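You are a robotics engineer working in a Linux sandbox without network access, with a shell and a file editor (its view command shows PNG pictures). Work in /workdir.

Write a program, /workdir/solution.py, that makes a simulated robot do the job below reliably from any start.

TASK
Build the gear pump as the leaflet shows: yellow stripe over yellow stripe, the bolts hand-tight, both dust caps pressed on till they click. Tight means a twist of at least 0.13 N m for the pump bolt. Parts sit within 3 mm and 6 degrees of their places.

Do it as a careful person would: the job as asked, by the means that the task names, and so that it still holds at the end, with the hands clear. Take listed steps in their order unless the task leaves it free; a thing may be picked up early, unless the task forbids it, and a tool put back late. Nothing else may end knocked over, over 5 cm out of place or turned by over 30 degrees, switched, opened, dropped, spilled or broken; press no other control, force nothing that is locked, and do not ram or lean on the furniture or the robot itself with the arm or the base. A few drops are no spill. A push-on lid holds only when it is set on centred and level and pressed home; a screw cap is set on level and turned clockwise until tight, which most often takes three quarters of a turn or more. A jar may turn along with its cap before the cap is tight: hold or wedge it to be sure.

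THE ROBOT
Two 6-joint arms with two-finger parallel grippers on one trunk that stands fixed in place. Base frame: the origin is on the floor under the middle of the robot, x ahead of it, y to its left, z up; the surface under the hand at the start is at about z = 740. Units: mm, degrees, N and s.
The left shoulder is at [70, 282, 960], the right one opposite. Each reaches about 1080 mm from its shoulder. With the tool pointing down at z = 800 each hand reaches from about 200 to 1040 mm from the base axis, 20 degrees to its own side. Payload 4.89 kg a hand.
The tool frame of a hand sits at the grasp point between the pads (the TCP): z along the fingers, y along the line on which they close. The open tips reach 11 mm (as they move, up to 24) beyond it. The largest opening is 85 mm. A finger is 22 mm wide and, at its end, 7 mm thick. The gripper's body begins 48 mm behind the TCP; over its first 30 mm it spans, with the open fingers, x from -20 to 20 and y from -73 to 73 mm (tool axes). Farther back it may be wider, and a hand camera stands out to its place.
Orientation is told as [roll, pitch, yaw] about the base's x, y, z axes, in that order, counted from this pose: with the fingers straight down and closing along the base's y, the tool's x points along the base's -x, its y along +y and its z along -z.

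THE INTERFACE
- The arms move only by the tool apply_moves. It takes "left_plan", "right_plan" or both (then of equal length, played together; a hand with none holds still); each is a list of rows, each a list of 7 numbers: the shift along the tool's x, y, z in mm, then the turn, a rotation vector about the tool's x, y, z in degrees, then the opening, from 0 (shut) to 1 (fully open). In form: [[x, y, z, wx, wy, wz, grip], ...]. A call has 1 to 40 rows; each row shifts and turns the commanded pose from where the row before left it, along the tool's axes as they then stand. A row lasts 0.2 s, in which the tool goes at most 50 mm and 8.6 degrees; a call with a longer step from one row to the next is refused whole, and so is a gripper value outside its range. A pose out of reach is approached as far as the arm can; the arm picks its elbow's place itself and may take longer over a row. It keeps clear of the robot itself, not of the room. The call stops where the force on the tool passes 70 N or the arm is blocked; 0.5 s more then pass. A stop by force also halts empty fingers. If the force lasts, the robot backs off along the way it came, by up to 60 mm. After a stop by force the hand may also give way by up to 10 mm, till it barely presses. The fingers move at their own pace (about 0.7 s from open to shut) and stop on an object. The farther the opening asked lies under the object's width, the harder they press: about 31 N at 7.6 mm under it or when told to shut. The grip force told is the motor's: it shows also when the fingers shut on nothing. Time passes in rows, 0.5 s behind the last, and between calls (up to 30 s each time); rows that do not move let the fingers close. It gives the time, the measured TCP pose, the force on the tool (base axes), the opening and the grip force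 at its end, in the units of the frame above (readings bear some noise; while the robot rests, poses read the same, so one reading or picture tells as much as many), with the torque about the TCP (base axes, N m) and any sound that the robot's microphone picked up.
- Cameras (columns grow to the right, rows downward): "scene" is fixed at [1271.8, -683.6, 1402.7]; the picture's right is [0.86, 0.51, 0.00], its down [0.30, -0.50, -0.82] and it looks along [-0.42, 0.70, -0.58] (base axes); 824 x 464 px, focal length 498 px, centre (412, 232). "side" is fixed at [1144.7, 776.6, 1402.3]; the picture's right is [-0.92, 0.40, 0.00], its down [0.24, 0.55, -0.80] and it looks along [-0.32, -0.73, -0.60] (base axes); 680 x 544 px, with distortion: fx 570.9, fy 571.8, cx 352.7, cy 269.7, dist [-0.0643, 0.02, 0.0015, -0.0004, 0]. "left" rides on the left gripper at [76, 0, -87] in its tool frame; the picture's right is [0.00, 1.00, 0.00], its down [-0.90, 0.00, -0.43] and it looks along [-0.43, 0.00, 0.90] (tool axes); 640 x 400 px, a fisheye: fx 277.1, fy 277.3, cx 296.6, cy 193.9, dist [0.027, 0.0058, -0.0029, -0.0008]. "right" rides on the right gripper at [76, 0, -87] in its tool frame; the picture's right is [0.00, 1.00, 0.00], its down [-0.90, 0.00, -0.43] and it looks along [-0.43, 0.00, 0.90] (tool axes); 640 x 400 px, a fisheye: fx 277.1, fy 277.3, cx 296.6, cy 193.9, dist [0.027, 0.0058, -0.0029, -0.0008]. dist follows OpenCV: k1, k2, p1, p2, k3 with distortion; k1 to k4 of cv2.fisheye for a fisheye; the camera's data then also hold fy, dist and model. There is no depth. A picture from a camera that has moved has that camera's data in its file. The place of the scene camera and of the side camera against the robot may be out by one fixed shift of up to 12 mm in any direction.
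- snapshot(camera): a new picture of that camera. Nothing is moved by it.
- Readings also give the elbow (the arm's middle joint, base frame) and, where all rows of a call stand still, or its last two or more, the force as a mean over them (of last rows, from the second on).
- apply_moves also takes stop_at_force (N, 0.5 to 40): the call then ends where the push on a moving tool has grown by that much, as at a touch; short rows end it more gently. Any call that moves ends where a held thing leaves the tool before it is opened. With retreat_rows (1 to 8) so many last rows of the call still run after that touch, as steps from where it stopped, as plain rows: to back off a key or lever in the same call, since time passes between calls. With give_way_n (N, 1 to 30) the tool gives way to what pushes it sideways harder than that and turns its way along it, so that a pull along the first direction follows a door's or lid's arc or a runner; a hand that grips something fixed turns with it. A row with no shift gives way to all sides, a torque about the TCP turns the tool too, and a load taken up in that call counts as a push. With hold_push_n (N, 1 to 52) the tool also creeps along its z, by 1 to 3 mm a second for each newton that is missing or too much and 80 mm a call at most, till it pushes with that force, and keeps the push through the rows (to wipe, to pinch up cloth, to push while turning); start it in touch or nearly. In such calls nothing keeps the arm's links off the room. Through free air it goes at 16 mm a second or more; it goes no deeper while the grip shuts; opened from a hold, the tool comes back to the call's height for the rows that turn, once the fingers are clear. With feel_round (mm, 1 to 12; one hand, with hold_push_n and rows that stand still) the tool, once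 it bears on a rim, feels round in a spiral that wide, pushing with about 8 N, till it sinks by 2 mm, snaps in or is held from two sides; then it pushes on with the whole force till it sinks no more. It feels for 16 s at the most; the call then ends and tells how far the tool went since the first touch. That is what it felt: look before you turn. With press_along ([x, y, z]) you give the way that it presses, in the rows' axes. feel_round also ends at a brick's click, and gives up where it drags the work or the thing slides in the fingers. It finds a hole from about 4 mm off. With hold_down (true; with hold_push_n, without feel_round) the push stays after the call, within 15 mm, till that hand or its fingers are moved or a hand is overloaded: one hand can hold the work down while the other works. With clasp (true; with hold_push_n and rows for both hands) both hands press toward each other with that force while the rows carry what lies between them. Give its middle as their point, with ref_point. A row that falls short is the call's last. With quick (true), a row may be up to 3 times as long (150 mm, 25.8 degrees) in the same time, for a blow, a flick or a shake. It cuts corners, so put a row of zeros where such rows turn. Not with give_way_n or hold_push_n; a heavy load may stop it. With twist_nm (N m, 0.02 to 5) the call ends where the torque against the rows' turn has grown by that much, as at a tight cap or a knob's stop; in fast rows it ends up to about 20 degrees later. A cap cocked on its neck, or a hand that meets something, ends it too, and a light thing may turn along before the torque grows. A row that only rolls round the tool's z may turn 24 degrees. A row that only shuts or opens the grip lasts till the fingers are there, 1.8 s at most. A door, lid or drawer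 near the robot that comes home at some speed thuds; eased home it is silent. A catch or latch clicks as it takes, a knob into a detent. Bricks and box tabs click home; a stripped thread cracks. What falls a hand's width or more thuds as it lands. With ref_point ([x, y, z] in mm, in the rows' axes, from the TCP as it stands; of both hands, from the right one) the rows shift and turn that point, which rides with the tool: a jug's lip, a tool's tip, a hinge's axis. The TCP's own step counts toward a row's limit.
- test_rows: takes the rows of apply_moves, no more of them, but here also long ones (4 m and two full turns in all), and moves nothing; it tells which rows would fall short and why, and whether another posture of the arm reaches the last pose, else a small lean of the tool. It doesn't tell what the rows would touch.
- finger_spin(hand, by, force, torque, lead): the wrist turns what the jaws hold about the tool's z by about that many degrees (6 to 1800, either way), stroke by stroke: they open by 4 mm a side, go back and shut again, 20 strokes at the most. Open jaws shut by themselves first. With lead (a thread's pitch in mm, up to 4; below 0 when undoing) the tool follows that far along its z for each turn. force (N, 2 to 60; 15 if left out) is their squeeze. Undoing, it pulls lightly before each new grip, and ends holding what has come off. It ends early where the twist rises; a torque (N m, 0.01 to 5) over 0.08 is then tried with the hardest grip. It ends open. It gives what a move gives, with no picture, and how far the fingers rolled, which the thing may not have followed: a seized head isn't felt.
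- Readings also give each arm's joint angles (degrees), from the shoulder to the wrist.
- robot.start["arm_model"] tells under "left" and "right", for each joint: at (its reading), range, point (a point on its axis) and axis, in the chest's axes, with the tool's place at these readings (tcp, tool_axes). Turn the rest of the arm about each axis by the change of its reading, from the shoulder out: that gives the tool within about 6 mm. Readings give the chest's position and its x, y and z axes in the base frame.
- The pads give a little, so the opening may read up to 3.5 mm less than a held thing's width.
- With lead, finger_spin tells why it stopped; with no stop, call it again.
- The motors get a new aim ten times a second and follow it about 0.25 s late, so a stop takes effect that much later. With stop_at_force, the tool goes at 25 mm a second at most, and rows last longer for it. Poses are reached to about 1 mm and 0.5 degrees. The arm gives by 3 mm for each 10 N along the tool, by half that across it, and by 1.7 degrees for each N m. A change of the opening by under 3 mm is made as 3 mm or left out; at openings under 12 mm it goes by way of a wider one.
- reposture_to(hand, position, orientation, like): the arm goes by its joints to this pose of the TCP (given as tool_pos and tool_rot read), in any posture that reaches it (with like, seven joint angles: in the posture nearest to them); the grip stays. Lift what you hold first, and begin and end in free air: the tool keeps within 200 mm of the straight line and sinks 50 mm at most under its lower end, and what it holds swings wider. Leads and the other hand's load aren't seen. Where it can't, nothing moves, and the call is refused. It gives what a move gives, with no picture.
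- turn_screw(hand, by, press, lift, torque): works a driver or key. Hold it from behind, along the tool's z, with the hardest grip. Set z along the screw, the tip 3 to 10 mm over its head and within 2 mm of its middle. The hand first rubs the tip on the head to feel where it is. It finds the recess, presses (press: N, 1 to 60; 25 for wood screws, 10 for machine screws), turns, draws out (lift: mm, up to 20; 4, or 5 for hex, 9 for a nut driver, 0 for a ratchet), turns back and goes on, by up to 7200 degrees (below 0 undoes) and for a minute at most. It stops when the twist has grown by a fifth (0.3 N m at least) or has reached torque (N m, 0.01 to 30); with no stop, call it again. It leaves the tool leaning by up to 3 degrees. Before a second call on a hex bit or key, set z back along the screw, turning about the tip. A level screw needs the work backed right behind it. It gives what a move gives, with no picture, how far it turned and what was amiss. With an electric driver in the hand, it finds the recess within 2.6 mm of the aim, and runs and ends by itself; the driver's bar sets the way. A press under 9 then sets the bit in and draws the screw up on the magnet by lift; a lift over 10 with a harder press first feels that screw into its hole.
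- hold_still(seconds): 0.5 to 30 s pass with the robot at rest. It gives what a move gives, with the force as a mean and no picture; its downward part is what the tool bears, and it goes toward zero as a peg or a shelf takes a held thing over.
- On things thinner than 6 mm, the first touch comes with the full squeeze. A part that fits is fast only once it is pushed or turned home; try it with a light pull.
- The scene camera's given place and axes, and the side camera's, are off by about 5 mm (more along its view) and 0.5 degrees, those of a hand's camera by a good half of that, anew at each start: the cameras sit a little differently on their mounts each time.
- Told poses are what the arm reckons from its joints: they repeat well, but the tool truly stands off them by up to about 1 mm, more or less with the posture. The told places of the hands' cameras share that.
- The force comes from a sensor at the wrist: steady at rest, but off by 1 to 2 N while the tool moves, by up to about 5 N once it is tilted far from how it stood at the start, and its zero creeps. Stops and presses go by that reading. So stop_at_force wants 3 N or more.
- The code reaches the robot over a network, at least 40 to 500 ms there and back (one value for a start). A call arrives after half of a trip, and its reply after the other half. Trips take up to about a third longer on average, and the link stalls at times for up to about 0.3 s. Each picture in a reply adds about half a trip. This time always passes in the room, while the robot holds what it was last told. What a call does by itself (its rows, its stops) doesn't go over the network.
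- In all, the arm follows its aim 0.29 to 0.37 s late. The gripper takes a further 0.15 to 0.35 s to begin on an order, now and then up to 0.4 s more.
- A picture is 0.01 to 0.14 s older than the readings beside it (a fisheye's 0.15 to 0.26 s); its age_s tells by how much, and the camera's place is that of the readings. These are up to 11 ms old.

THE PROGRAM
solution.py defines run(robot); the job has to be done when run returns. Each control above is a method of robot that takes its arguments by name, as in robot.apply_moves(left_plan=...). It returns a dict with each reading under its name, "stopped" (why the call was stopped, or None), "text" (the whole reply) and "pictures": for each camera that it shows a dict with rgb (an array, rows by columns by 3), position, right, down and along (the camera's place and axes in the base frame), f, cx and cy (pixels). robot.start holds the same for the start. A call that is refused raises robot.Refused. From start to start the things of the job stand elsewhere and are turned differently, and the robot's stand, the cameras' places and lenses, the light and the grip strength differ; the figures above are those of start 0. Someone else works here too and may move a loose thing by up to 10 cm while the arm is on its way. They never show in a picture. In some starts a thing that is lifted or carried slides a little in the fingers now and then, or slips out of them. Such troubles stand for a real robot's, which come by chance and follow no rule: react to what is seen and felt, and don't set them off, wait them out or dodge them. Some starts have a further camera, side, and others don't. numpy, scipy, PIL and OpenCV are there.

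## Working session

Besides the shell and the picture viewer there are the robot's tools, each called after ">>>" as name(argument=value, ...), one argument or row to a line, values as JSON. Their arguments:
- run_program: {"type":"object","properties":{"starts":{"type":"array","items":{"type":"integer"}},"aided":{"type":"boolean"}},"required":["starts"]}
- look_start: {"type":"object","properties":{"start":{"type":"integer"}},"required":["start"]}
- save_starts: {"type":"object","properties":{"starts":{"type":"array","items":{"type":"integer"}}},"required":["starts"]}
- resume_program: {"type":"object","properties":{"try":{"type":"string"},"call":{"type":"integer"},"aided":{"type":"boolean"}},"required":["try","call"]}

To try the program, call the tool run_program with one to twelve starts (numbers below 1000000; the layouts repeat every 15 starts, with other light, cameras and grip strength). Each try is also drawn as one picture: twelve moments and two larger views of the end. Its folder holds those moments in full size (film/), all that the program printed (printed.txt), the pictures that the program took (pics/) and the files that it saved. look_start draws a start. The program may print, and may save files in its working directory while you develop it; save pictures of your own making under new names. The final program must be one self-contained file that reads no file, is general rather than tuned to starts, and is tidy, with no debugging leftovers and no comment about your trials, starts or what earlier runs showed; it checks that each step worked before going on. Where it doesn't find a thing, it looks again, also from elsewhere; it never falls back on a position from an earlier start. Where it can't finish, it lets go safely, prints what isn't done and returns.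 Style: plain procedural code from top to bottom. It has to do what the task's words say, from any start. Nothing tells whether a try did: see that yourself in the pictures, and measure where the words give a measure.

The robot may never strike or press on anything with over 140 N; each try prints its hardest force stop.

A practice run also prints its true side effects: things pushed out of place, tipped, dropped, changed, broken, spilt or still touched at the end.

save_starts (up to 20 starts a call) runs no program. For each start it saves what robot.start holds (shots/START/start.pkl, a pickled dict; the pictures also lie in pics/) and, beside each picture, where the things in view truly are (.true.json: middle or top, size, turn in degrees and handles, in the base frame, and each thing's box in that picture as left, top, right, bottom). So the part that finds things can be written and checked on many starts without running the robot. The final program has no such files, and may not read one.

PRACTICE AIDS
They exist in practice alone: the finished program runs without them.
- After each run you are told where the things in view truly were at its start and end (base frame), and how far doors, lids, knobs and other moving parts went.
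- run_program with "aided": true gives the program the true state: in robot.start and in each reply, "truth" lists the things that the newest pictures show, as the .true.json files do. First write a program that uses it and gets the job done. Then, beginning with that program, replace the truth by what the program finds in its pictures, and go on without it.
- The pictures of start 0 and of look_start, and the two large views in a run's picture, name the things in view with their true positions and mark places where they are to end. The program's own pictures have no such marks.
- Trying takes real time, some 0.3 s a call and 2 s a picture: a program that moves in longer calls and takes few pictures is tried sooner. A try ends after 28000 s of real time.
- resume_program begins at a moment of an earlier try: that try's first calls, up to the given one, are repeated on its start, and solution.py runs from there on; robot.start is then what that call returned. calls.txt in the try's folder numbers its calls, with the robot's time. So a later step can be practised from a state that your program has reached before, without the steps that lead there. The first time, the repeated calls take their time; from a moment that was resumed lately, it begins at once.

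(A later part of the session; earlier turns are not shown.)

```bash
cd /workdir && cat src/40_survey.py
```

```text
# ---------------------------------------------------------------- mapping the bench

def named(*kinds):
    return [thing for thing in world["things"] if thing["kind"] in kinds]


def survey():
    """Views of the whole bench from high above it."""
    tour = [(560, 500, 1060, 0, 0), (420, 435, 1060, 0, 0), (660, 140, 1060, 0, 0), (800, 140, 1040, 0, 0), (830, 420, 1040, 0, 0),
            (850, 400, 1030, 12, 90), (900, 380, 1000, 25, 160), (870, 150, 1000, 25, 170)]
    views = []
    for (hand, side), (x, y, z, lean, yaw) in itertools.product(SIDE.items(), tour):
        travel(hand, frame((x, side * y, z), (0, -lean, 0)) @ pointing(-side * yaw, 0))
        views.append(look(hand))
    return views


def stands_over(thing, point, piece=0, margin=0.0):
    """Whether a point lies over one of a level thing's pieces."""
    local, piece = carry(inverse(thing["pose"]), point), thing["pieces"][piece]
    return (abs(local - piece["middle"])[:2] < piece["half"][:2] + margin).all()


def candidate(kind, way, floor, pose):
    """A thing as it was matched; what lies on the bench may rest on the base's foot plate."""
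    if floor == BENCH and kind in COUNTS:
        ends = carry(pose, [(0, 0, 3), (0, 0, 0.85 * height_of(kind))])
        low, high = (6.0 * any(stands_over(base, end, 1) for base in named("base")) for end in ends)
        pose = raised(turned(pose, np.degrees((high - low) / length(ends[1] - ends[0])) * np.cross(pose[:3, 2], UP), ends[0]), low)
    return dict(make_thing(kind, pose), way=way, floor=floor)


def can_be(thing, neighbours):
    """Whether a thing could rest so: well on the bench or in its holder, not inside another, and not where a grip found nothing."""
    axis = carry(thing["pose"], thing["middle"] + np.linspace(0.1, 0.45, 5)[:, None] * height_of(thing["kind"]) * UP)
    low, high = world["bench"]
    return (((axis[:, :2] > low + 30) & (axis[:, :2] < high - 30)).all() and distance_to(neighbours, axis).min() > 0
            and (thing["floor"] < BENCH + 20 or any(stands_over(rack, axis[0], 0, -16) for rack in named("tall rack")))
            and not any(stands_over(other, axis[0], 0, 30) for other in named("clutter"))
            and not any(stands_over(other, axis[0]) for other in named("leaflet foot"))
            and not any((other["kind"], other["way"]) == (thing["kind"], thing["way"])
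                        and length(middle_of(other) - middle_of(thing)) < 6 for other in world["ruled out"]))


def add_found(chart, kind, way="upright", floor=BENCH):
    """Adds the best matches to the map, till the kit's count is reached, and takes them out of the chart."""
    found = []
    for score, pose in matches(chart, kind, way, floor):
        thing = candidate(kind, way, floor, pose)
        if len(named(kind)) < COUNTS.get(kind, 1) and can_be(thing, world["things"]):
            thing["score"] = score  # DEV
            world["things"].append(thing)
            found.append(thing)
    blank_out(chart, found)
    return found


def carve(views, places):
    """Steps of boxes, the lowest first, that enclose what stands on these places: it ends where a view shows the mat behind."""
    chart, pieces = make_chart(views, places.min(0) - 10, places.max(0) + 10, 2), []
    layers = [ndimage.binary_opening(layer(chart, "no mat", BENCH + z) > 0.6, iterations=2) for z in range(6, 250, 6)]
    tops = 6 * np.cumprod(layers, 0).sum(0)
    low, high = np.full(2, np.inf), np.full(2, -np.inf)
    for z in range(tops.max(), 0, -6):
        solid = chart["places"][tops >= z]
        if ((solid < low) | (solid > high)).any():
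            low, high = np.minimum(low, solid.min(0) - 3), np.maximum(high, solid.max(0) + 3)
            pieces.insert(0, slab(None, *(high - low), 0, z + 6, 1, (low + high) / 2))
    return pieces


def add_clutter(chart, views):
    """Whatever else covers a good patch of the mat is an obstacle."""
    seen = sum(weight for _, weight in laid_views(chart, BENCH + 2)) > 0.05
    places = np.dstack([chart["places"], np.full(seen.shape, BENCH + 2)])
    low, high = world["bench"]
    unknown = seen & (layer(chart, "mat", BENCH + 2) < 0.35) & (distance_to(world["things"], places) > 20)
    unknown &= ((chart["places"] > low + 10) & (chart["places"] < high - 10)).all(-1)
    patches, count = ndimage.label(ndimage.binary_opening(unknown, np.ones((7, 7))))
    for index in range(1, count + 1):
        pieces = carve(views, chart["places"][patches == index])
        world["things"] += [make_thing("clutter", flat(0, 0, BENCH), pieces)] if pieces else []


def map_large_things(views):
    """Begins the map anew with the bench, the leaflet, the base, the racks, the plates and the clutter."""
    coarse = make_chart(views, (380, -820), (1320, 820), 6)
    patches = ndimage.label(ndimage.binary_opening(layer(coarse, "mat", BENCH + 2) > 0.4, iterations=2))[0]
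    mat = coarse["places"][patches == 1 + np.argmax(np.bincount(patches.ravel(), minlength=2)[1:])]
    if len(mat) < 1000:
        raise Trouble("the bench is not to be seen")
    world.update(things=[], bench=np.percentile(mat, (0.5, 99.5), axis=0))
    for foot in add_found(coarse, "leaflet foot"):
        if (world["bench"].mean(0) - foot["pose"][:2, 3]) @ foot["pose"][:2, 1] > 0:
            foot["pose"] = foot["pose"] @ flat(0, 0, 0, 180)
        leaflet = make_thing("leaflet", foot["pose"] @ frame(*LEAFLET_ON_FOOT))
        world["things"].append(dict(leaflet, pose=fit_resting(leaflet, views, [], 4, spans=(6, 4, 3, 2))[0]))
    chart = make_chart(views, *world["bench"], 2.5)
    blank_out(chart, world["things"])
    for kind in ("base", "low rack", "tall rack", *PLATES):
        for thing in add_found(chart, kind, floor=BENCH + SHELVES.get(kind, 0)):
            thing["pose"] = fit_resting(thing, views, others(thing), 5)[0]
    for plate in named("wear plate"):
        world["things"].append(make_thing("plate stand", raised(plate["pose"], -SHELVES["wear plate"])))
    if not named("base"):
        raise Trouble("the pump's base is not to be seen")
    blank_out(coarse, world["things"])
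    add_clutter(coarse, views)


def map_small_things(views):
    """Adds the small parts, as they stand in the rack or on the bench."""
    for rack in named("tall rack"):
        chart = make_chart(views, middle_of(rack)[:2] - 115, middle_of(rack)[:2] + 115, 1.5)
        for kind in ("idler gear", "dowel"):
            add_found(chart, kind, floor=BENCH + SHELVES[kind])
    chart = make_chart(views, *world["bench"], 2.5)
    blank_out(chart, world["things"])
    for kind in ("red cap", "blue cap", "bushing", "bolt", "drive gear"):
        for thing in add_found(chart, kind, "lying" if kind == "bolt" else "upright"):
            thing["pose"] = fit_resting(thing, views, others(thing), 2, spans=(3, 2, 1.5))[0]


# ---------------------------------------------------------------- calibration

def varied_poses(hand, point, count):
    """Tool poses that show a point from sides, heights and parts of the picture as unlike as can be."""
    settings = np.array(list(itertools.product(range(0, 360, 30), (-30, -12, 0, 25), (-45, 0, 45), (62, 90, 135))), float)
    poses = np.array([shifted(pointing(yaw, tilt), point) @ frame((-10, aside, -far)) for yaw, tilt, aside, far in settings])
    able = strain(hand, poses, 85, obstacles(hand)) < 1.5
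    if able.sum() < count:
        raise Trouble("the pump's base is out of reach")
    settings, poses = settings[able], poses[able]
    traits = np.c_[poses[:, :3, 0], 2 * poses[:, :2, 2], settings[:, 2] / 90, settings[:, 3] / 70]
    chosen = [0]
    while len(chosen) < count:
        chosen.append(np.argmax(length(traits[:, None] - traits[chosen]).min(1)))
    return sorted(poses[chosen], key=lambda pose: joints_for(hand, pose)[5])


def fit_mount(base, views):
    """Fits the camera's seat on the hand and the base's pose together. Gives how well they suit, and both."""
    mount, pose = np.eye(4), base["pose"]

    def scene(numbers):
        seat = mount @ frame(numbers[:3], numbers[3:6])
        return [(dict(view, mount=seat), pose @ flat(*numbers[6:])) for view in views]

    for spread, spans in ((6, (14, 10, 7, 5)), (4, (5, 4, 3, 2, 1.5, 1.5))):
        numbers, share = fit_edges(base, scene, [spread] * 3 + [0.4] * 3 + [spread, spread, 1, 2], spans)
        view, pose = scene(numbers)[0]
        mount = view["mount"]
    return share, mount, pose


def stripe_evidence(pose, views):
    """Above 0 where the views show the yellow stripe on the front of a base with this pose."""
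    points = carry(pose, [(STRIPE_X + x, -29, z) for x in (-2, 0, 2) for z in (48, 52, 56)])
    total = 0.0
    for view in views:
        pixels, facing = project(view, points), unit(eye_of(view) - points[4]) @ -pose[:3, 1]
        total += max(facing - 0.12, 0) * (sample(view["free"], pixels) * (likeness(sample(view["rgb"], pixels), "yellow") - 0.1)).mean()
    return total


def calibrate():
    """Each hand looks at the base from many sides, to learn where its camera sits and where the pump stands."""
    base, views = named("base")[0], []
    for hand in ("right", "left"):
        own = []
        for pose in varied_poses(hand, carry(base["pose"], (0, 0, 62)), 8):
            travel(hand, pose)
            own.append(look(hand))
        fits = [fit_mount(dict(base, pose=shifted(base["pose"], shift)), own) for shift in [0 * UP, *ring(8, 5)]]
        share, world["mount"][hand], world["pump"][hand] = max(fits, key=lambda fit: fit[0])
        log("calibrated", hand, world["mount"][hand][:3, 3], turn_of(world["mount"][hand]), world["pump"][hand][:3, 3], yaw_of(world["pump"][hand]), share)  # DEV
        if share < 0.7:
            raise Trouble("the cameras could not be calibrated")
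        base["pose"], views = world["pump"][hand], views + own
    half_turn = flat(0, 0, 0, 180)
    log("stripe", stripe_evidence(base["pose"], views), stripe_evidence(base["pose"] @ half_turn, views))  # DEV
    if stripe_evidence(base["pose"] @ half_turn, views) > stripe_evidence(base["pose"], views):
        world["pump"] = {hand: pose @ half_turn for hand, pose in world["pump"].items()}


def learn_the_bench():
    world["things"] = [make_thing("unknown", flat(850, 0, BENCH), [slab(None, 800, 1600, 0, 215)])]
    views = survey()
    map_large_things(views)
    world["things"].append(make_thing("unknown", flat(850, 0, BENCH), [slab(None, 800, 1600, 0, 100)]))
    calibrate()
    for rack in named("tall rack"):
        views += [view for x in (-45, 45) for view in looks_at(carry(rack["pose"], (x, 0, 70)), 110, 1)]
    map_large_things(views)
    named("base")[0]["pose"] = world["pump"]["left"]
    map_small_things(views)


# ---------------------------------------------------------------- looking closely

def rests_of(kind):
    """The ways in which a loose part may rest, each with the height of what it rests on."""
    ways = ["upright"] if kind in PLATES else ["lying"] if kind in ("bolt", "dowel") else ["upright", "lying"]
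    ways += ["upside down"] if kind in CAPS else []
    return [(way, BENCH) for way in ways] + ([("upright", BENCH + SHELVES[kind])] if kind in SHELVES else [])


def judge(guess, views, neighbours):
    """Fits a resting part to the views, and notes how well its colours and its outline then suit them."""
    guess["pose"], share = fit_resting(guess, views, neighbours)
    colours = evidence(guess, views, neighbours)
    guess["merit"] = share * (max(colours, 0.25) if guess["floor"] > BENCH + 20 else colours)
    if guess["merit"] > 0.1: log("      guess", guess["kind"], guess["way"], guess["floor"], np.round(middle_of(guess), 1), "%.0f" % yaw_of(guess["pose"] @ inverse(resting(guess["kind"], guess["way"]))), "ev %.2f share %.2f" % (colours, share))  # DEV
    return guess


def guesses_for(kind, rests, views, middle, reach, neighbours):
    """Where within reach of a place the views may show a part of this kind, the likeliest first."""
    chart, guesses = make_chart(views, middle[:2] - reach, middle[:2] + reach, 1.5 if np.max(reach) < 150 else 2.5), []
    for way, floor in sorted(rests, key=lambda rest: -rest[1]):
        blank_out(chart, [other for other in neighbours if floor == BENCH or other["kind"] not in ("tall rack", "plate stand")])
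        found = [candidate(kind, way, floor, pose) for _, pose in matches(chart, kind, way, floor)]
        found = [guess for guess in found if can_be(guess, neighbours)][:5]
        if way == "lying" or kind == "cover":
            found += [candidate(kind, way, floor, turned(guess["pose"], 180 * UP, middle_of(guess))) for guess in found]
        guesses += [judge(guess, views, neighbours) for guess in found]
    return sorted(guesses, key=lambda guess: -guess["merit"])


def spot(thing, view):
    """Follows a part in a close view, also where it has been pushed aside. Gives whether it shows."""
    neighbours, rests = others(thing), [(thing["way"], thing["floor"])]
    best = judge(dict(thing), [view], neighbours)
    if thing["kind"] in CAPS and thing["way"] != "lying":
        rests = [("upright", BENCH), ("upside down", BENCH)]
    if thing["floor"] < BENCH + 20:
        for guess in guesses_for(thing["kind"], rests, [view], middle_of(thing), 130, neighbours)[:1]:
            best = guess if guess["merit"] > max(1.2 * best["merit"], 0.17) else best
    keep_view(view, best, best["pose"], "spot" if best["merit"] > 0.12 else "lost")  # DEV
    if best["merit"] > 0.12:
        thing.update(pose=best["pose"], way=best["way"])
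    return best["merit"] > 0.12


def confirm(kind, guesses):
    """Looks at the likeliest places from three sides each, and adds the first part that is there to the map."""
    places = []
    for guess in guesses:
        place = middle_of(guess)
        if len(places) < 3 and guess["merit"] > 0.04 and all(length(place - other) > 30 for other in places):
            places.append(place)
            views = looks_at(place, 90, 3)
            for best in guesses_for(kind, rests_of(kind), views, place, 70, world["things"])[:1]:
                for i, view in enumerate(views): keep_view(view, best, best["pose"], "found%d" % i)  # DEV
                if best["merit"] > 0.16:
                    world["things"].append(dict(best, confirmed=True))
                    return True
    return False


def search_near(thing):
    """Takes a part off the map, and looks for it round its last place."""
    kind, middle = thing["kind"], middle_of(thing)
    world["things"] = others(thing)
    confirm(kind, guesses_for(kind, rests_of(kind), looks_at(middle, 200, 3), middle, 260, world["things"]))


def search_everywhere(kind):
    world["ruled out"] = []
    views = survey() + [view for y in (-300, 0, 300) for x in (720, 1000) for view in looks_at((x, y, BENCH), 200, 1)]
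    middle = world["bench"].mean(0)
    confirm(kind, guesses_for(kind, rests_of(kind), views, middle, world["bench"][1] - middle, world["things"]))
```

```bash
cd /workdir && cat src/50_grips.py
```

```text
# ---------------------------------------------------------------- grips

STAND_OFF = 55.0


def tips_at(place, tilt, low, width, lead=None):
    """The tool pose whose tilted fingertips reach down to low over a place, their middle lead ahead of it."""
    lead = np.clip(tilt / 5, -11, 11) if lead is None else lead
    middle = (lead * np.cos(np.radians(tilt)), 0, low + 11 * abs(np.sin(np.radians(tilt))))
    return place @ shifted(pointing(0, tilt), middle) @ frame((0, 0, -tip_reach(width)))


def make_grip(place, tilt, low, width, spare, cost=0.0, final=True, lead=None):
    """A grip in the part's frame; final says that it is fit for putting the part into the pump."""
    return {"tool": tips_at(place, tilt, low, width, lead), "width": width, "open": width + spare, "release": width + spare,
            "final": final, "cost": cost + 0.5 * (tilt / 45) ** 2 + 1.5 * (spare < 8)}


def both_ways(*tilts):
    return sorted({sign * tilt for tilt in tilts for sign in (1, -1)})


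def plate_grips(kind):
    """Across the plate; and, only to fetch it from afar, by the housing's end wall or by a port of the cover."""
    width, low = HOLDS[kind]
    grips = [make_grip(flat(x, 0, 0, yaw), tilt, low, width, spare, (x / 20) ** 2, abs(x) < 20) for spare in (9, 5)
             for yaw in (0, 180) for x in (0, -13, 13, -30, 30) for tilt in both_ways(0, 10, 20, 28, 36, 45, 55)]
    if kind == "housing":
        grips += [make_grip(flat(x, 0, 0, yaw), tilt, 13, 22.3, 9, 3.0, False)
                  for x in (-42.8, 42.8) for yaw in (90, 270) for tilt in both_ways(30, 36, 42, 47, 52)]
    for port in PIECES[kind][2:]:
        for yaw, tilt in itertools.product(range(0, 360, 15), both_ways(20, 33, 44, 54)):
            grip = make_grip(flat(*port["middle"][:2], 0, yaw), tilt, 29.5, 2 * port["corner"], 9, 2.0, False)
            if distance_to([make_thing(kind, np.eye(4))], carry(grip["tool"], hand_balls(grip["open"])[:, :3])).min() > 1.2:
                grips.append(grip)
    return grips


def lying_grips(kind):
    """Leaning along a lying part. To fetch a bolt, also lower on its shank, rolled round it, or by its two ends."""
    bench, height, grips = inverse(resting(kind, "lying")), height_of(kind), []
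    radius = max(piece["half"][0] for piece in PIECES[kind])
    for lean, (yaw, sign) in itertools.product((-55, -45, -30, -15, 0, 15, 30, 38, 45, 52, 60), ((0, -1), (180, 1))):
        cost = ((lean - 50) / 40) ** 2 if lean > 0 else 1.0
        if kind != "bolt":
            station = height / 2 - {"dowel": 13, "idler gear": 7, "drive gear": 7}.get(kind, 4)
            grips.append(make_grip(bench @ flat(station, 0, 0, yaw), sign * lean, max(radius - 7, 1.5), HOLDS[kind][0], 14, cost, kind not in CAPS))
            continue
        station = np.interp(lean, (30, 45, 60), (10, 5.5, -5.5))
        for back, roll, spare in itertools.product((0, 10, 22), (0, -13, 13), (12, 7)):
            low = 1.5 + (12 + spare / 2) * abs(np.sin(np.radians(roll)))
            if back < 15 or not roll:
                place = frame(turn=(0, 0, roll)) @ bench @ flat(station - back, 0, 0, yaw)
                grip = make_grip(place, sign * lean, low, 10, spare, cost + back / 10 + abs(roll) / 10, lean >= 0 and not roll and back < 15)
                grips.append(dict(grip, release=28))
    if kind == "bolt":
        grips += [make_grip(bench @ flat(0, 0, 0, yaw), tilt, 1.5, 76, 9, 3.0, False)
                  for yaw in (90, 270) for tilt in both_ways(0, 12, 22, 30, 38, 46, 55)]
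    return grips


def grips_for(kind, way):
    if kind in PLATES or way == "lying":
        return plate_grips(kind) if kind in PLATES else lying_grips(kind)
    width, low = HOLDS[kind]
    bench = inverse(resting(kind, way))
    return ([make_grip(bench, tilt, low, width, spare, 0.0, way == "upright")
             for spare in (12, 7) for tilt in both_ways(0, 10, 20, 28, 36, 44, 52, 60)]
            + [make_grip(bench, tilt, low + 1, width, 12, 3.0, False, 3) for tilt in (38, 43, 47, 51, 55)])


def same_poses(kind, way, pose):
    """All poses that put the part in the same place."""
    if way != "lying" and kind not in PLATES:
        return np.array([pose @ flat(0, 0, 0, yaw) for yaw in np.arange(0, 360, 7.5)])
    if kind in ("wear plate", "housing", "bushing", "dowel"):
        return np.array([pose, turned(pose, 180 * UP, carry(pose, height_of(kind) / 2 * UP))])
    return pose[None]


def tool_costs(hand, tools, widths, things, clearings):
    """The strain of an array of tool poses, with one width for each column, and of the poses by which they are left."""
    costs = np.full(tools.shape[:2], np.inf)
    for width in set(widths):
        which = np.equal(widths, width)
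        poses = tools[:, which].reshape(-1, 4, 4)
        cost = strain(hand, poses, width, things)
        for clearing in clearings:
            able = np.isfinite(cost)
            cost[able] += 0.3 * strain(hand, clearing(poses[able]), width, things)
        costs[:, which] = cost.reshape(len(tools), -1)
    return costs


def bench_costs(hand, poses, grips, things):
    """For each pose of a loose part and each grip, the cost of picking it up or setting it down so."""
    tools = poses[:, None] @ np.array([grip["tool"] for grip in grips])
    clearings = [lambda tool: tool @ frame((0, 0, -STAND_OFF)), lambda tool: tool @ frame((0, 0, -20)), lambda tool: raised(tool, 8)]
    return (tool_costs(hand, tools, [grip["open"] for grip in grips], things, clearings)
            + np.minimum(0.2 * slant_of(tools, (0, 0, 20)) ** 2, 2) + [grip["cost"] for grip in grips])


def release_lift(step, grip):
    """How far over its seat a part is let go, so that the fingertips stay clear of what is built."""
    deck = max((thing["pose"] @ frame(thing["pieces"][0]["middle"]))[2, 3] + thing["pieces"][0]["half"][2]
               for thing in named("base", *PLATES) if thing["fitted"] or thing["kind"] == "base")
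    lift = deck + 2 - carry(grip["tool"], finger_balls(grip["width"])[0][:, :3])[:, 2].min() - BENCH - step[1][2]
    return lift if lift > 3 else 0.0


def seat_pose(hand, step):
    """Where a part belongs, as this hand reckons. What goes on the cover follows the cover's play."""
    return world["pump"][hand] @ (world["cover shift"] if step[2] > 120 else np.eye(4)) @ frame(step[1])


def pump_costs(hand, step, grips, things):
    """For each grip the best pose of the part in the pump, and the cost of putting it there."""
    seats, rise = same_poses(step[0], "upright", seat_pose(hand, step)), step[2] - step[1][2]
    lifts = np.array([release_lift(step, grip) for grip in grips])
    fit = (lifts < rise - 5) & [grip["final"] for grip in grips]
    costs = np.full((len(seats), len(grips)), np.inf)
    if fit.any():
        tools = seats[:, None] @ np.array([grip["tool"] for grip in grips])[fit]
        widths = np.array([grip["release"] for grip in grips])[fit]
        costs[:, fit] = tool_costs(hand, shifted(tools, lifts[fit, None] * UP), widths, things, [lambda tool: raised(tool, 15)])
        costs[:, fit] += 0.3 * tool_costs(hand, raised(tools, rise + 12), widths, things, [])
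    return seats[costs.argmin(0)], costs.min(0)


# ---------------------------------------------------------------- planning a move

def pick_options(thing, spared=(), added=()):
    """The ways to pick a part up, the best first. Those like one that failed count for less."""
    grips, poses, options = grips_for(thing["kind"], thing["way"]), same_poses(thing["kind"], thing["way"], thing["pose"]), []
    tools = poses[:, None] @ np.array([grip["tool"] for grip in grips])
    for hand in SIDE:
        costs = bench_costs(hand, poses, grips, obstacles(hand, thing, *spared) + list(added))
        for tool in world["failed"]:
            costs += 1.5 * (sum(gap(tools.reshape(-1, 4, 4), tool)) < 25).reshape(costs.shape)
        options += [{"hand": hand, "grip": grip, "from": poses[column.argmin()], "cost": column.min() + 0.2 * (hand != world["busy"])}
                    for grip, column in zip(grips, costs.T) if np.isfinite(column.min())]
    return sorted(options, key=lambda option: option["cost"])


def least_cost(options):
    return min([np.inf] + [option["cost"] for option in options])


def finished_pump():
    return make_thing("pump", world["pump"]["left"], [slab(None, 108, 58, 42, 139)])


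def free_spots(thing, count):
    """Places on the mat with room for this part, spread over the reach of both hands."""
    places = np.array([(x, y, BENCH + 8) for x in range(620, 921, 25) for y in range(-450, 451, 25)], float)
    room = distance_to(others(thing), places, 150.0) - length(thing["corners"] - thing["middle"]).max()
    places, room = places[room > min(40, room.max() - 10)], room[room > min(40, room.max() - 10)]
    chosen = [np.argmax(room)]
    while len(chosen) < min(count, len(places)):
        chosen.append(np.argmax(length(places[:, None] - places[chosen]).min(1) + 0.5 * room))
    return places[chosen, :2]


def direct_plans(thing, step, options):
    """The options that lead straight into the pump."""
    plans = []
    for hand in SIDE:
        own = [option for option in options if option["hand"] == hand]
        if own:
            seats, costs = pump_costs(hand, step, [option["grip"] for option in own], obstacles(hand, thing))
            plans += [dict(option, to=seat, way=None, cost=option["cost"] + cost) for option, seat, cost in zip(own, seats, costs)]
    return [plan for plan in plans if np.isfinite(plan["cost"])]


def bench_plans(thing, options):
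    """The options that lead to a place on the bench from which a good grip leads on into the pump."""
    kind, step = thing["kind"], next(step for step in world["steps"] if step[0] == thing["kind"])
    way = "lying" if kind in ("bolt", "dowel") or thing["way"] == "upside down" else thing["way"] if "gear" in kind else "upright"
    yaws = range(0, 360, 30) if kind in PLATES or way == "lying" else [0]
    rests = [flat(x, y, BENCH, yaw) @ resting(kind, way) for x, y in free_spots(thing, 10) for yaw in yaws]
    poses = np.concatenate([same_poses(kind, way, rest)[::2 if len(yaws) == 1 else 1] for rest in rests])
    if way == "lying" != thing["way"]:
        poses = np.array([pose @ flat(0, 0, 0, roll) for pose in poses for roll in (0, 180)])
    grips, onward, plans = grips_for(kind, way), np.full(len(rests), 30.0), []
    for hand in SIDE:
        lasts = pump_costs(hand, step, grips, obstacles(hand, thing))[1]
        best = np.argsort(lasts + [grip["cost"] for grip in grips])[:8]
        costs = bench_costs(hand, poses, [grips[index] for index in best], obstacles(hand, thing) + [finished_pump()])
        onward = np.minimum(onward, (costs + lasts[best]).reshape(len(rests), -1).min(1))
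    for hand in SIDE:
        own = [option for option in options if option["hand"] == hand][:8]
        if own:
            costs = bench_costs(hand, poses, [dict(option["grip"], cost=0) for option in own], obstacles(hand, thing))
            costs += np.repeat(onward, len(poses) // len(rests))[:, None]
            plans += [dict(option, to=poses[best], rest=rests[best * len(rests) // len(poses)], way=way, cost=option["cost"] + cost + 1.5)
                      for option, best, cost in zip(own, costs.argmin(0), costs.min(0))]
    return [plan for plan in plans if np.isfinite(plan["cost"])]


def press_points(thing):
    """Places on a part's top by which it can be drawn over the bench: round a plate's rim, or along a lying part."""
    if thing["kind"] in PLATES:
        rim, outward = rim_of(thing["pieces"][0], 20)
        return carry(thing["pose"], rim - 5.5 * outward + thing["pieces"][0]["half"][2] * UP)
    axis = carry(thing["pose"], np.linspace(6, height_of(thing["kind"]) - 5, 6)[:, None] * UP)
    return axis - distance_to([thing], axis)[:, None] * UP


def drag_plans(thing):
    """Ways to draw a part, under the shut fingertips, to where a grip comes easier. A lying part goes only lengthwise."""
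    if thing["floor"] > BENCH or (thing["way"] != "lying" and thing["kind"] not in PLATES):
        return []
    tools = np.array([tips_at(flat(x, y, 0, yaw), tilt, z, 0, 11) for x, y, z in press_points(thing)
                      for yaw in range(-80, 81, 8) for tilt in (15, 25, 33, 39, 44, 49, 54)])
    tools = tools[distance_to([thing], hand_balls(0)[:, :3] @ tools[:, :3, :3].swapaxes(1, 2) + tools[:, None, :3, 3]).min(1) > -1.5]
    ways = ring(1, 12) if thing["kind"] in PLATES else unit(thing["pose"][:3, 2] * [[1, 1, 0], [-1, -1, 0]])
    skin, plans = carry(thing["pose"], skin_of(thing["kind"])), []
    for hand in SIDE:
        things = obstacles(hand, thing)
        costs = bench_costs(hand, tools, [{"tool": np.eye(4), "open": 0, "cost": 0}], things)[:, 0]
        best = np.argsort(costs)[:min(40, np.isfinite(costs).sum())]
        for shift in [reach * way for way in ways for reach in (30, 60, 110)] if len(best) else []:
            shares = np.linspace(0.15, 1, 6)[:, None]
            along = costs[best] + np.max([strain(hand, shifted(tools[best], part), 0, things) for part in shares * shift], 0)
            room = distance_to(things, skin + shares[:, None] * shift + 8 * UP).min()
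            if np.isfinite(along.min()) and room > min(8, distance_to(things, skin + 8 * UP).min() - 1):
                moved = dict(thing, pose=shifted(thing["pose"], shift))
                onward = min(least_cost(pick_options(moved, [thing])), length(middle_of(moved) - shoulder_of(hand)) / 20)
                plans.append({"hand": hand, "tool": tools[best[along.argmin()]], "shift": shift, "onward": onward,
                              "cost": 3 + 0.3 * along.min() + onward})
    return plans


def loose(*kinds):
    return [thing for thing in named(*kinds) if not thing["fitted"]]


def plan_move(thing, step):
    """The part to move next and how, so that this one gets into the pump or, with no step, to a handier place."""
    options = pick_options(thing)
    if least_cost(options) > 9:
        for other in sorted(loose(*COUNTS), key=lambda other: length(middle_of(other) - middle_of(thing)))[1:5]:
            if least_cost(pick_options(thing, [other])) < min(least_cost(options) - 3, 20):
                plans = bench_plans(other, pick_options(other))
                if plans:
                    return other, min(plans, key=lambda plan: plan["cost"])
        plans = drag_plans(thing)
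        if least_cost(plans) < least_cost(options):
            return thing, min(plans, key=lambda plan: plan["cost"])
    plans = direct_plans(thing, step, options) if step else []
    if least_cost(plans) > least_cost(options) + 4 and thing["floor"] < BENCH + 45:
        plans += bench_plans(thing, options)
    if not plans:
        raise Trouble("no grip on the " + thing["kind"])
    return thing, min(plans, key=lambda plan: plan["cost"])


def gets_out_of_reach(thing):
    """Whether a part will be hard to get at once the pump stands, and had better be fetched now."""
    spared = loose(*COUNTS)
    later = least_cost(pick_options(thing, spared, [finished_pump()]))
    return later > 9 or later > max(5, least_cost(pick_options(thing, spared)) + 2)
```

```bash
cd /workdir && cat src/60_handling.py src/70_run.py
```

```text
# ---------------------------------------------------------------- taking and leaving

def pose_like(thing, wanted):
    """Of the poses that put a part where it is, the one most like the wanted one."""
    if thing["way"] != "lying" and thing["kind"] not in PLATES:
        return shifted(wanted, (thing["pose"] - wanted)[:3, 3])
    poses = same_poses(thing["kind"], thing["way"], thing["pose"])
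    return poses[np.argmin(gap(poses, wanted)[1])]


def draw_back(hand, rise=0.0):
    """Lifts the hand straight by rise, and takes it on to where it has room."""
    start, balls, things = raised(world["aim"][hand], rise), carried_balls(hand), obstacles(hand)
    ways = unit(np.vstack([UP, UP - start[:3, 2], -start[:3, 2], UP + ring(1, 8), 0.12 * UP + ring(1, 12)]))
    reaches = np.arange(0, 61, 4.0)
    poses = np.array([shifted(start, reach * way) for way in ways for reach in reaches])
    joints = joints_for(hand, poses)
    able, joints = within_ranges(joints).reshape(len(ways), -1), np.nan_to_num(joints)
    room = room_at(hand, joints, balls, things).reshape(-1, *able.shape)
    able &= (room >= np.minimum(room[..., :1] - 0.4, 3)).all(0)
    able[:, 0] = True
    shut_room = room_at(hand, joints, balls if world["held"] else hand_balls(0), things).min(0).reshape(able.shape)
    merit = np.minimum(np.minimum(room.min(0), shut_room), 18) - 0.03 * reaches + 2 * ways[:, 2:]
    goal = poses[np.argmax(np.where(np.cumprod(able, 1), merit, -np.inf))]
    if not play(hand, between(world["aim"][hand], start, 4) + between(start, goal, 5), stop_at_force=16):
        raise Trouble("the hand is caught")
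    take_up_drift(hand)


def holds(hand, width):
    return -3.5 < opening(hand) - width < 2.5 and opening(hand) > world["grip"][hand] + 1.5


def close_in(thing, plan):
    """Brings the open fingers round a part, looking twice. Gives False where it has moved too far for the plan."""
    hand, grip = plan["hand"], plan["grip"]
    world["grip"][hand] = grip["open"]
    travel(hand, plan["from"] @ grip["tool"] @ frame((0, 0, -STAND_OFF)))
    for back, nearer in ((STAND_OFF, 22), (22, 0)):
        way = thing["way"]
        if not spot(thing, look(hand)) and back == STAND_OFF and not thing.get("confirmed"):
            log("   not seen", middle_of(thing), true_near(thing))  # DEV
            search_near(thing)
            return False
        pose = pose_like(thing, plan["from"])
        tool, (distance, angle) = pose @ grip["tool"], gap(pose, plan["from"])
        log("   close in", back, thing["way"], middle_of(thing), "moved %.1f %.1f" % (distance, angle), true_near(thing))  # DEV
        blocked = np.isinf(strain(hand, tool[None], grip["open"], obstacles(hand, thing)))
        if distance > 6 or angle > 12 or blocked or thing["way"] != way:
            if back < STAND_OFF:
                draw_back(hand)
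            return False
        lined_up = tool @ frame((0, 0, 4 - back))
        if not play(hand, between(world["aim"][hand], lined_up, 4, 2) + between(lined_up, tool @ frame((0, 0, -nearer)), 4), stop_at_force=6):
            log("   stopped at", (inverse(tool) @ tool_pose(hand))[:3, 3])  # DEV
            if gap(tool_pose(hand), tool)[0] > 3:
                raise Trouble("something is in the fingers' way")
            play(hand, [raised(world["aim"][hand], 1)])
    return True


def pick(thing, plan):
    """Takes a part up and notes how it sits in the fingers. Gives False where the plan has to be made anew."""
    hand, grip = plan["hand"], plan["grip"]
    if not close_in(thing, plan):
        return False
    set_grip(hand, grip["width"] - 4 if thing["kind"] in CAPS else 0)
    log("   gripped", opening(hand), force_on(hand))  # DEV
    if not holds(hand, grip["width"]):
        if thing.get("confirmed") and opening(hand) < world["grip"][hand] + 2:
            world["ruled out"].append(dict(thing))
        set_grip(hand, grip["open"])
        draw_back(hand)
        search_near(thing)
        raise Trouble("the fingers missed the " + thing["kind"])
    pose, share = fit_resting(thing, [look(hand)], others(thing), 0.7, spans=(3, 2, 1.5))
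    log("   fit gripped", (inverse(tool_pose(hand)) @ (pose - thing["pose"]))[:3, 3], "share %.2f" % share)  # DEV
    if share > 0.5:
        thing["pose"] = pose
    place = pose_like(thing, plan["from"])
    slip = inverse(tool_pose(hand)) @ place @ grip["tool"]
    log("   slip", slip[:3, 3], turn_of(slip))  # DEV
    seat = frame(slip[:3, 3] * (1, 0, 1), turn_of(slip) * (0, 1, 0)) @ inverse(grip["tool"])
    rise = 65 + BENCH - thing["floor"] if thing["floor"] > BENCH + 20 else 3
    world["held"] = {"thing": thing, "pose": seat, "grip": grip, "from": place, "mouth": place[2, 3] + rise}
    draw_back(hand, rise)
    return True


def check_hold(hand):
    """Makes sure that the part is still held, and follows it where it has slid in the fingers."""
    held, view = world["held"], look(hand)
    if not holds(hand, held["grip"]["width"]):
        raise Trouble("the " + held["thing"]["kind"] + " has left the fingers")
    tool, pinch = tool_pose(hand), (0, 0, tip_reach(held["grip"]["width"]) - 8)
    down = -tool[2, :3] * (1, 0, 1)

    def seat_for(numbers):
        return shifted(turned(held["pose"], (0, numbers[3], 0), pinch), numbers[0] * down + (numbers[1], numbers[4], numbers[2]))

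    def fit_for(spread, spans):
        return fit_edges(held["thing"], lambda numbers: [(view, tool @ seat_for(numbers))], spread, spans)

    numbers, share = fit_for((0.5, 0.15, 0.15, 0.4, 0.3), (2.5, 2, 1.5))
    wide, wide_share = fit_for((4, 2, 2, 4, 0.3), (10, 7, 5, 3, 2, 1.5))
    log("   in hand", numbers, "%.2f" % share, "wide", wide, "%.2f" % wide_share, "width", opening(hand))  # DEV
    keep_view(view, held["thing"], tool @ seat_for(numbers), "held")  # DEV
    log_true(held["thing"], tool, held["pose"])  # DEV
    if wide_share > max(share + 0.2, 0.55):
        numbers, share = wide, wide_share
    if share > 0.5:
        held["pose"] = seat_for(numbers * (1, 1, 1, 1, 0))


def drag(thing, plan):
    """Draws a part over the bench under the shut fingertips, unless it has moved since the plan was made."""
    hand, tool, before = plan["hand"], plan["tool"], thing["pose"]
    world["grip"][hand] = 0
    travel(hand, tool @ frame((0, 0, -STAND_OFF)))
    if not spot(thing, look(hand)) and not thing.get("confirmed"):
        return search_near(thing)
    distance, angle = gap(pose_like(thing, before), before)
    log("   drag: moved %.1f %.1f" % (distance, angle), true_near(thing))  # DEV
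    if distance > 3 or angle > 4:
        return
    tool = shifted(tool, (pose_like(thing, before) - before)[:3, 3])
    feel(hand, raised(tool, 6) @ frame((0, 0, -4)), 6)
    if abs(feel(hand, raised(world["aim"][hand], -16), 4, 1.5) - 7) > 5:
        raise Trouble("the fingertips missed the " + thing["kind"])
    start = world["aim"][hand]
    press(hand, [start] * 8 + between(start, shifted(start, plan["shift"]), 4), 9)
    thing["pose"] = shifted(thing["pose"], (tool_pose(hand) - start)[:3, 3] * (1, 1, 0))
    draw_back(hand, 10)
    spot(thing, look(hand))


def let_go(hand, pose, width):
    thing, world["held"] = world["held"]["thing"], None
    thing["pose"] = pose
    set_grip(hand, width)
    draw_back(hand)


def set_down(hand, pose, rise=0.0):
    """Sets the held part down in this pose; rise is the depth of the hole that it goes into."""
    held = world["held"]
    travel(hand, raised(pose, rise + 12) @ inverse(held["pose"]))
    if not work_in(hand, pose, 8 if rise < 10 else 4, 4):
        raise Trouble("the " + held["thing"]["kind"] + " could not be set down")
    let_go(hand, pose, held["grip"]["open"])


# ---------------------------------------------------------------- fitting

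def force_on(hand):
    return np.array(world["reply"][hand + "_wrist_force"])


def circle(hand, radius, about):
    """One round under a light push, with a slight twist about a point."""
    centre = raised(world["aim"][hand], -2.2)
    rounds = zip(ring(radius, 10), ring(0.4 * radius, 5).tolist() * 2)
    poses = [shifted(turned(centre, twist[1] * UP, about), shift) for shift, twist in rounds]
    play(hand, [centre, *poses, poses[0], centre, raised(centre, 2.2)])


def work_in(hand, goal, slack, beyond):
    """Lowers the held part to a pose under a light push, and feels for the way wherever it catches."""
    held, tries, level, hanging = world["held"], 0, np.inf, force_on(hand)
    kind, tool = held["thing"]["kind"], raised(goal, -beyond) @ inverse(held["pose"])
    while tries < 5:
        glide(hand, shifted(tool, (world["aim"][hand] - tool)[2, 3] * UP), 1.5)
        left = feel(hand, tool, 5, 1.0 if kind in PLATES else 1.6) - beyond
        log("   felt left %.1f" % left, "force", force_on(hand) - hanging, "moment", np.array(world["reply"][hand + "_moment"]), "off", (tool_pose(hand) - tool)[:2, 3], world["reply"]["stopped"])  # DEV
        if not holds(hand, held["grip"]["width"]):
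            raise Trouble("the " + kind + " has left the fingers")
        if left < slack:
            return True
        tries, level = 0 if left < level - 2 else tries + 1, min(level, left)
        about = carry(tool @ held["pose"], (0, 0, 0))
        if kind == "drive gear" and abs(left - 22) < 5:
            glide(hand, raised(world["aim"][hand], 3))
            tool = turned(tool, (9, -18, 27, -36, 13, 9)[tries] * UP, about)
        elif kind not in PLATES and tries in (0, 2):
            press(hand, [world["aim"][hand]] * 2, 9, feel_round=3 + tries)
            log("   feel_round", (tool_pose(hand) - tool)[:3, 3], {k: v for k, v in world["reply"].items() if not k.startswith(("left", "right", "chest", "text", "pictures", "truth"))})  # DEV
            if (tool_pose(hand) - tool)[2, 3] - beyond < left - 2:
                tool = shifted(tool, (tool_pose(hand) - tool)[:3, 3] * (1, 1, 0))
                if (tool_pose(hand) - tool)[2, 3] - beyond < slack:
                    return True
            else:
                glide(hand, raised(world["aim"][hand], 4))
        else:
            circle(hand, 0.8 + 0.45 * tries, about)
            side = (force_on(hand) - hanging) * (1, 1, 0)
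            log("   circle", (tool_pose(hand) - tool)[:3, 3], force_on(hand) - hanging)  # DEV
            tool = shifted(tool, np.clip(side / 6, -0.6, 0.6))
    return False


def insert(step, plan):
    """Puts the held part into its place in the pump and lets go."""
    hand, held, rise = plan["hand"], world["held"], step[2] - step[1][2]
    seat, lift = plan["to"], release_lift(step, plan["grip"])
    travel(hand, raised(seat, rise + 13) @ inverse(held["pose"]))
    held["mouth"] = seat[2, 3] + rise + 8
    for _ in range(3):
        check_hold(hand)
        glide(hand, raised(seat, rise + 5) @ inverse(held["pose"]), 4)
        if work_in(hand, raised(seat, lift), 2.5 if lift else 3.5, 0 if lift else 3):
            held["thing"].update(fitted=True, way="upright")
            return let_go(hand, seat, plan["grip"]["release"])
        feel(hand, raised(seat, rise + 13) @ inverse(held["pose"]), 16)
    raise Trouble("the " + step[0] + " does not go in")


def over_part(step, width, low, tilts, yaws, leads=0.0):
    """Takes the handier hand, with this opening, over a fitted part. Gives it, and its pose with the tips at low."""
    choices = []
    for hand in SIDE:
        places = [(seat_pose(hand, step) @ flat(0, 0, 0, yaw), tilt) for yaw in yaws for tilt in both_ways(*tilts)]
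        poses = np.array([tips_at(place, tilt, low + 12, width, leads * np.sign(tilt)) for place, tilt in places])
        extra = np.array([abs(tilt) / 10 for _, tilt in places])
        if step[0] == "bolt":
            extra = 5 * extra + np.nan_to_num(joints_for(hand, poses)[:, 5] / 60) ** 2
        pose, cost = easiest(hand, poses, width, extra)
        choices.append((cost + 1.2 * (hand != world["busy"]), hand, pose))
    cost, hand, pose = min(choices)
    if np.isinf(cost):
        raise Trouble("the " + step[0] + " is out of reach")
    world["grip"][hand] = width
    travel(hand, pose)
    return hand, raised(pose, -12)


def touch_top(step):
    """Feels how far over its due height a fitted part's top stands, and rubs it down where it is caught."""
    kind = step[0]
    top = PIECES[kind][0]["half"][2] * 2 if kind in PLATES else height_of(kind)
    width, yaws = (48, (0, 180)) if kind in PLATES else (15 * (kind == "bushing"), range(0, 360, 15))
    hand, tool = over_part(step, width, top, (0, 3, 6, 9, 14), yaws, 8.0)
    for radius in (1.0, 1.8, 2.5, 0):
        over = feel(hand, raised(tool, -10), 5, 1.6) - 10
        log("   touch", hand, "over %.1f" % over)  # DEV
        if over < 2.2 or not radius:
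            return hand, tool, over
        circle(hand, radius, tool[:3, 3])


def follow_cover(thing):
    """Measures how the cover sits within its play. Gives whether its stripe lies over the base's."""
    hand, seat = world["busy"], seat_pose(world["busy"], STEPS[10])
    views = looks_at(carry(seat, (0, 0, 28)), 75, 1, [hand])
    pose, share = fit_resting(dict(thing, pose=seat), views, others(thing), 1.0, 0.3, (4, 3, 2, 1.5))
    keep_view(views[0], thing, pose, "cover")  # DEV
    shift = inverse(seat) @ pose
    log("   cover", shift[:3, 3], turn_of(shift), "share %.2f" % share)  # DEV
    if share > 0.5:
        world["cover shift"] = flat(*shift[:2, 3], 0, yaw_of(shift))


def tighten(step):
    """Turns a bolt that stands in its hole till the twist rises. The fingertips stay level with its head's last place."""
    hand, tool = over_part(step, 29, height_of("bolt") - BOLT_TRAVEL - 6, (0, 2, 4), range(0, 360, 15))
    log("   spin tilt %.1f" % np.degrees(np.arccos(-tool[2, 2])), joints_for(hand, tool))  # DEV
    stopped = None
    for _ in range(6):
        if "twist" not in str(stopped):
            set_grip(hand, 29)
            glide(hand, raised(tool, max((tool_pose(hand) - tool)[2, 3], 2)), 4)
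            if feel(hand, tool, 6, 2) > 2:
                raise Trouble("the fingers do not get round the bolt")
            reply = note(world["robot"].finger_spin(hand=hand, by=600, torque=0.3, lead=0.1))
            world["aim"][hand], world["grip"][hand], stopped = tool_pose(hand), opening(hand), reply["stopped"]
            log("   spin", (tool_pose(hand) - tool)[:3, 3], opening(hand), reply[hand + "_moment"], {k: v for k, v in reply.items() if not k.startswith(("left", "right", "chest", "text", "pictures", "truth"))})  # DEV
    set_grip(hand, 29)
    draw_back(hand, 10)
    return "twist" in str(stopped)


def press_home(hand, tool):
    """Presses on a cap, harder and harder, till it snaps."""
    for push in (25, 38, 52):
        if "snap" not in world["sounds"]:
            if push < 40:
                feel(hand, raised(tool, -25), push, 1.5)
            else:
                press(hand, [world["aim"][hand]] * 10, push)
            log("   pressed", push, (tool_pose(hand) - tool)[2, 3], force_on(hand), world["sounds"])  # DEV
    return "snap" in world["sounds"]


# ---------------------------------------------------------------- the job

def recover():
    """Brings the working hand back to a known state, empty and in free air. A held part is put back."""
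    hand, held = world["busy"], world["held"]
    if hand is None:
        return
    world["aim"][hand] = tool_pose(hand)
    if held and holds(hand, held["grip"]["width"]):
        draw_back(hand, max(held["mouth"] - (tool_pose(hand) @ held["pose"])[2, 3], 0))
        return set_down(hand, held["from"], 60 + BENCH - held["from"][2, 3] if held["thing"]["floor"] > BENCH + 20 else 0)
    world["held"] = None
    if held:
        under = (tool_pose(hand) @ held["pose"] - held["from"])[:3, 3] * (1, 1, 0)
        held["thing"]["pose"] = shifted(held["from"], under)
    draw_back(hand)
    if held:
        search_near(held["thing"])


def attempt(action, *arguments):
    """Gives the action's result, or False after a trouble, from which it recovers."""
    try:
        return action(*arguments)
    except (Trouble, world["robot"].Refused) as trouble:
        print("Trying again:", trouble)
        log_trouble()  # DEV
    for _ in range(3):
        try:
            recover()
            return False
        except (Trouble, world["robot"].Refused) as trouble:
            print("Trying again:", trouble)
            log_trouble()  # DEV
    raise Trouble("the hand could not be freed")


def move_part(thing, step):
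    """One move toward getting this part into the pump or, with no step, to a handier place. Gives whether it is in."""
    moved, plan = plan_move(thing, step)
    if "shift" in plan:
        log("  plan drag", moved["kind"], middle_of(moved), plan["hand"], plan["shift"], "cost %.1f" % plan["cost"])  # DEV
        drag(moved, plan)
        return False
    log("  plan", moved["kind"], middle_of(moved), plan["hand"], "tilt %.0f" % np.degrees(np.arccos(-(plan["from"] @ plan["grip"]["tool"])[2, 2])), "cost %.1f" % plan["cost"], plan["way"], plan["to"][:3, 3])  # DEV
    try:
        if not pick(moved, plan):
            return False
        if plan["way"]:
            set_down(plan["hand"], plan["to"])
            moved.update(pose=plan["rest"], way=plan["way"], floor=BENCH, confirmed=False)
            return False
        insert(step, plan)
        return True
    except Trouble:
        world["failed"].append(plan["from"] @ plan["grip"]["tool"])
        raise


def place_part(step):
    if not loose(step[0]):
        search_everywhere(step[0])
    if not loose(step[0]):
        raise Trouble("no " + step[0] + " is to be seen")
    thing = min(loose(step[0]), key=lambda thing: least_cost(pick_options(thing)))
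    return move_part(thing, step) and thing


def finish_part(step, thing):
    """Checks a placed part by touch, and tightens or presses it. One that is not there is searched for."""
    kind = step[0]
    hand, tool, over = touch_top(step)
    sunk = BOLT_TRAVEL if kind == "bolt" else 0
    pressed = kind in CAPS and abs(over) < 4 and press_home(hand, tool)
    draw_back(hand, 4)
    if over < -sunk - 3:
        thing.update(fitted=False, floor=BENCH)
        search_near(thing)
        return False
    if kind in CAPS:
        return pressed
    if over > 2.2:
        raise Trouble("the " + kind + " stands too high")
    if kind == "bolt":
        tight = tighten(step)
        hand, tool, over = touch_top(step)
        draw_back(hand, 4)
        thing["pose"] = raised(seat_pose(hand, step), over)
        if not tight or over > 1.5 - sunk:
            return False
    if kind in ("cover", "bolt"):
        follow_cover(named("cover")[0])
    return True


def do_step(step):
    world["sounds"], thing = "", None
    for _ in range(14):
        if not (thing and thing["fitted"]):
            thing = attempt(place_part, step)
        if thing and attempt(finish_part, step, thing):
            return
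    raise Trouble("too many attempts")


def fetch_early():
    """Moves to handier places the parts that the growing pump would put out of reach."""
    for turn in range(12):
        awkward = [thing for thing in loose(*COUNTS) if thing["floor"] == BENCH and gets_out_of_reach(thing)]
        if not awkward:
            return
        attempt(move_part, awkward[turn % len(awkward)], None)


def build():
    learn_the_bench()
    fetch_early()
    while world["steps"]:
        do_step(world["steps"][0])
        world["steps"].pop(0)


def run(robot):
    robot = watch(robot)  # DEV
    world.update({"robot": robot, "reply": robot.start, "sounds": "", "busy": None, "held": None, "things": [], "pump": {},
                  "ruled out": [], "failed": [], "cover shift": np.eye(4), "steps": list(STEPS), "mount": {hand: np.eye(4) for hand in SIDE}})
    world.update(aim={hand: tool_pose(hand) for hand in SIDE}, grip={hand: 85.0 for hand in SIDE})
    try:
        build()
    except (Trouble, robot.Refused) as trouble:
        print("Stopped:", trouble)
        log_trouble()  # DEV
    if world["busy"]:
        attempt(park, world["busy"])
    print("Not done: " + ", ".join(step[0] for step in world["steps"]) if world["steps"] else "The pump is built.")
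    summary()  # DEV
```

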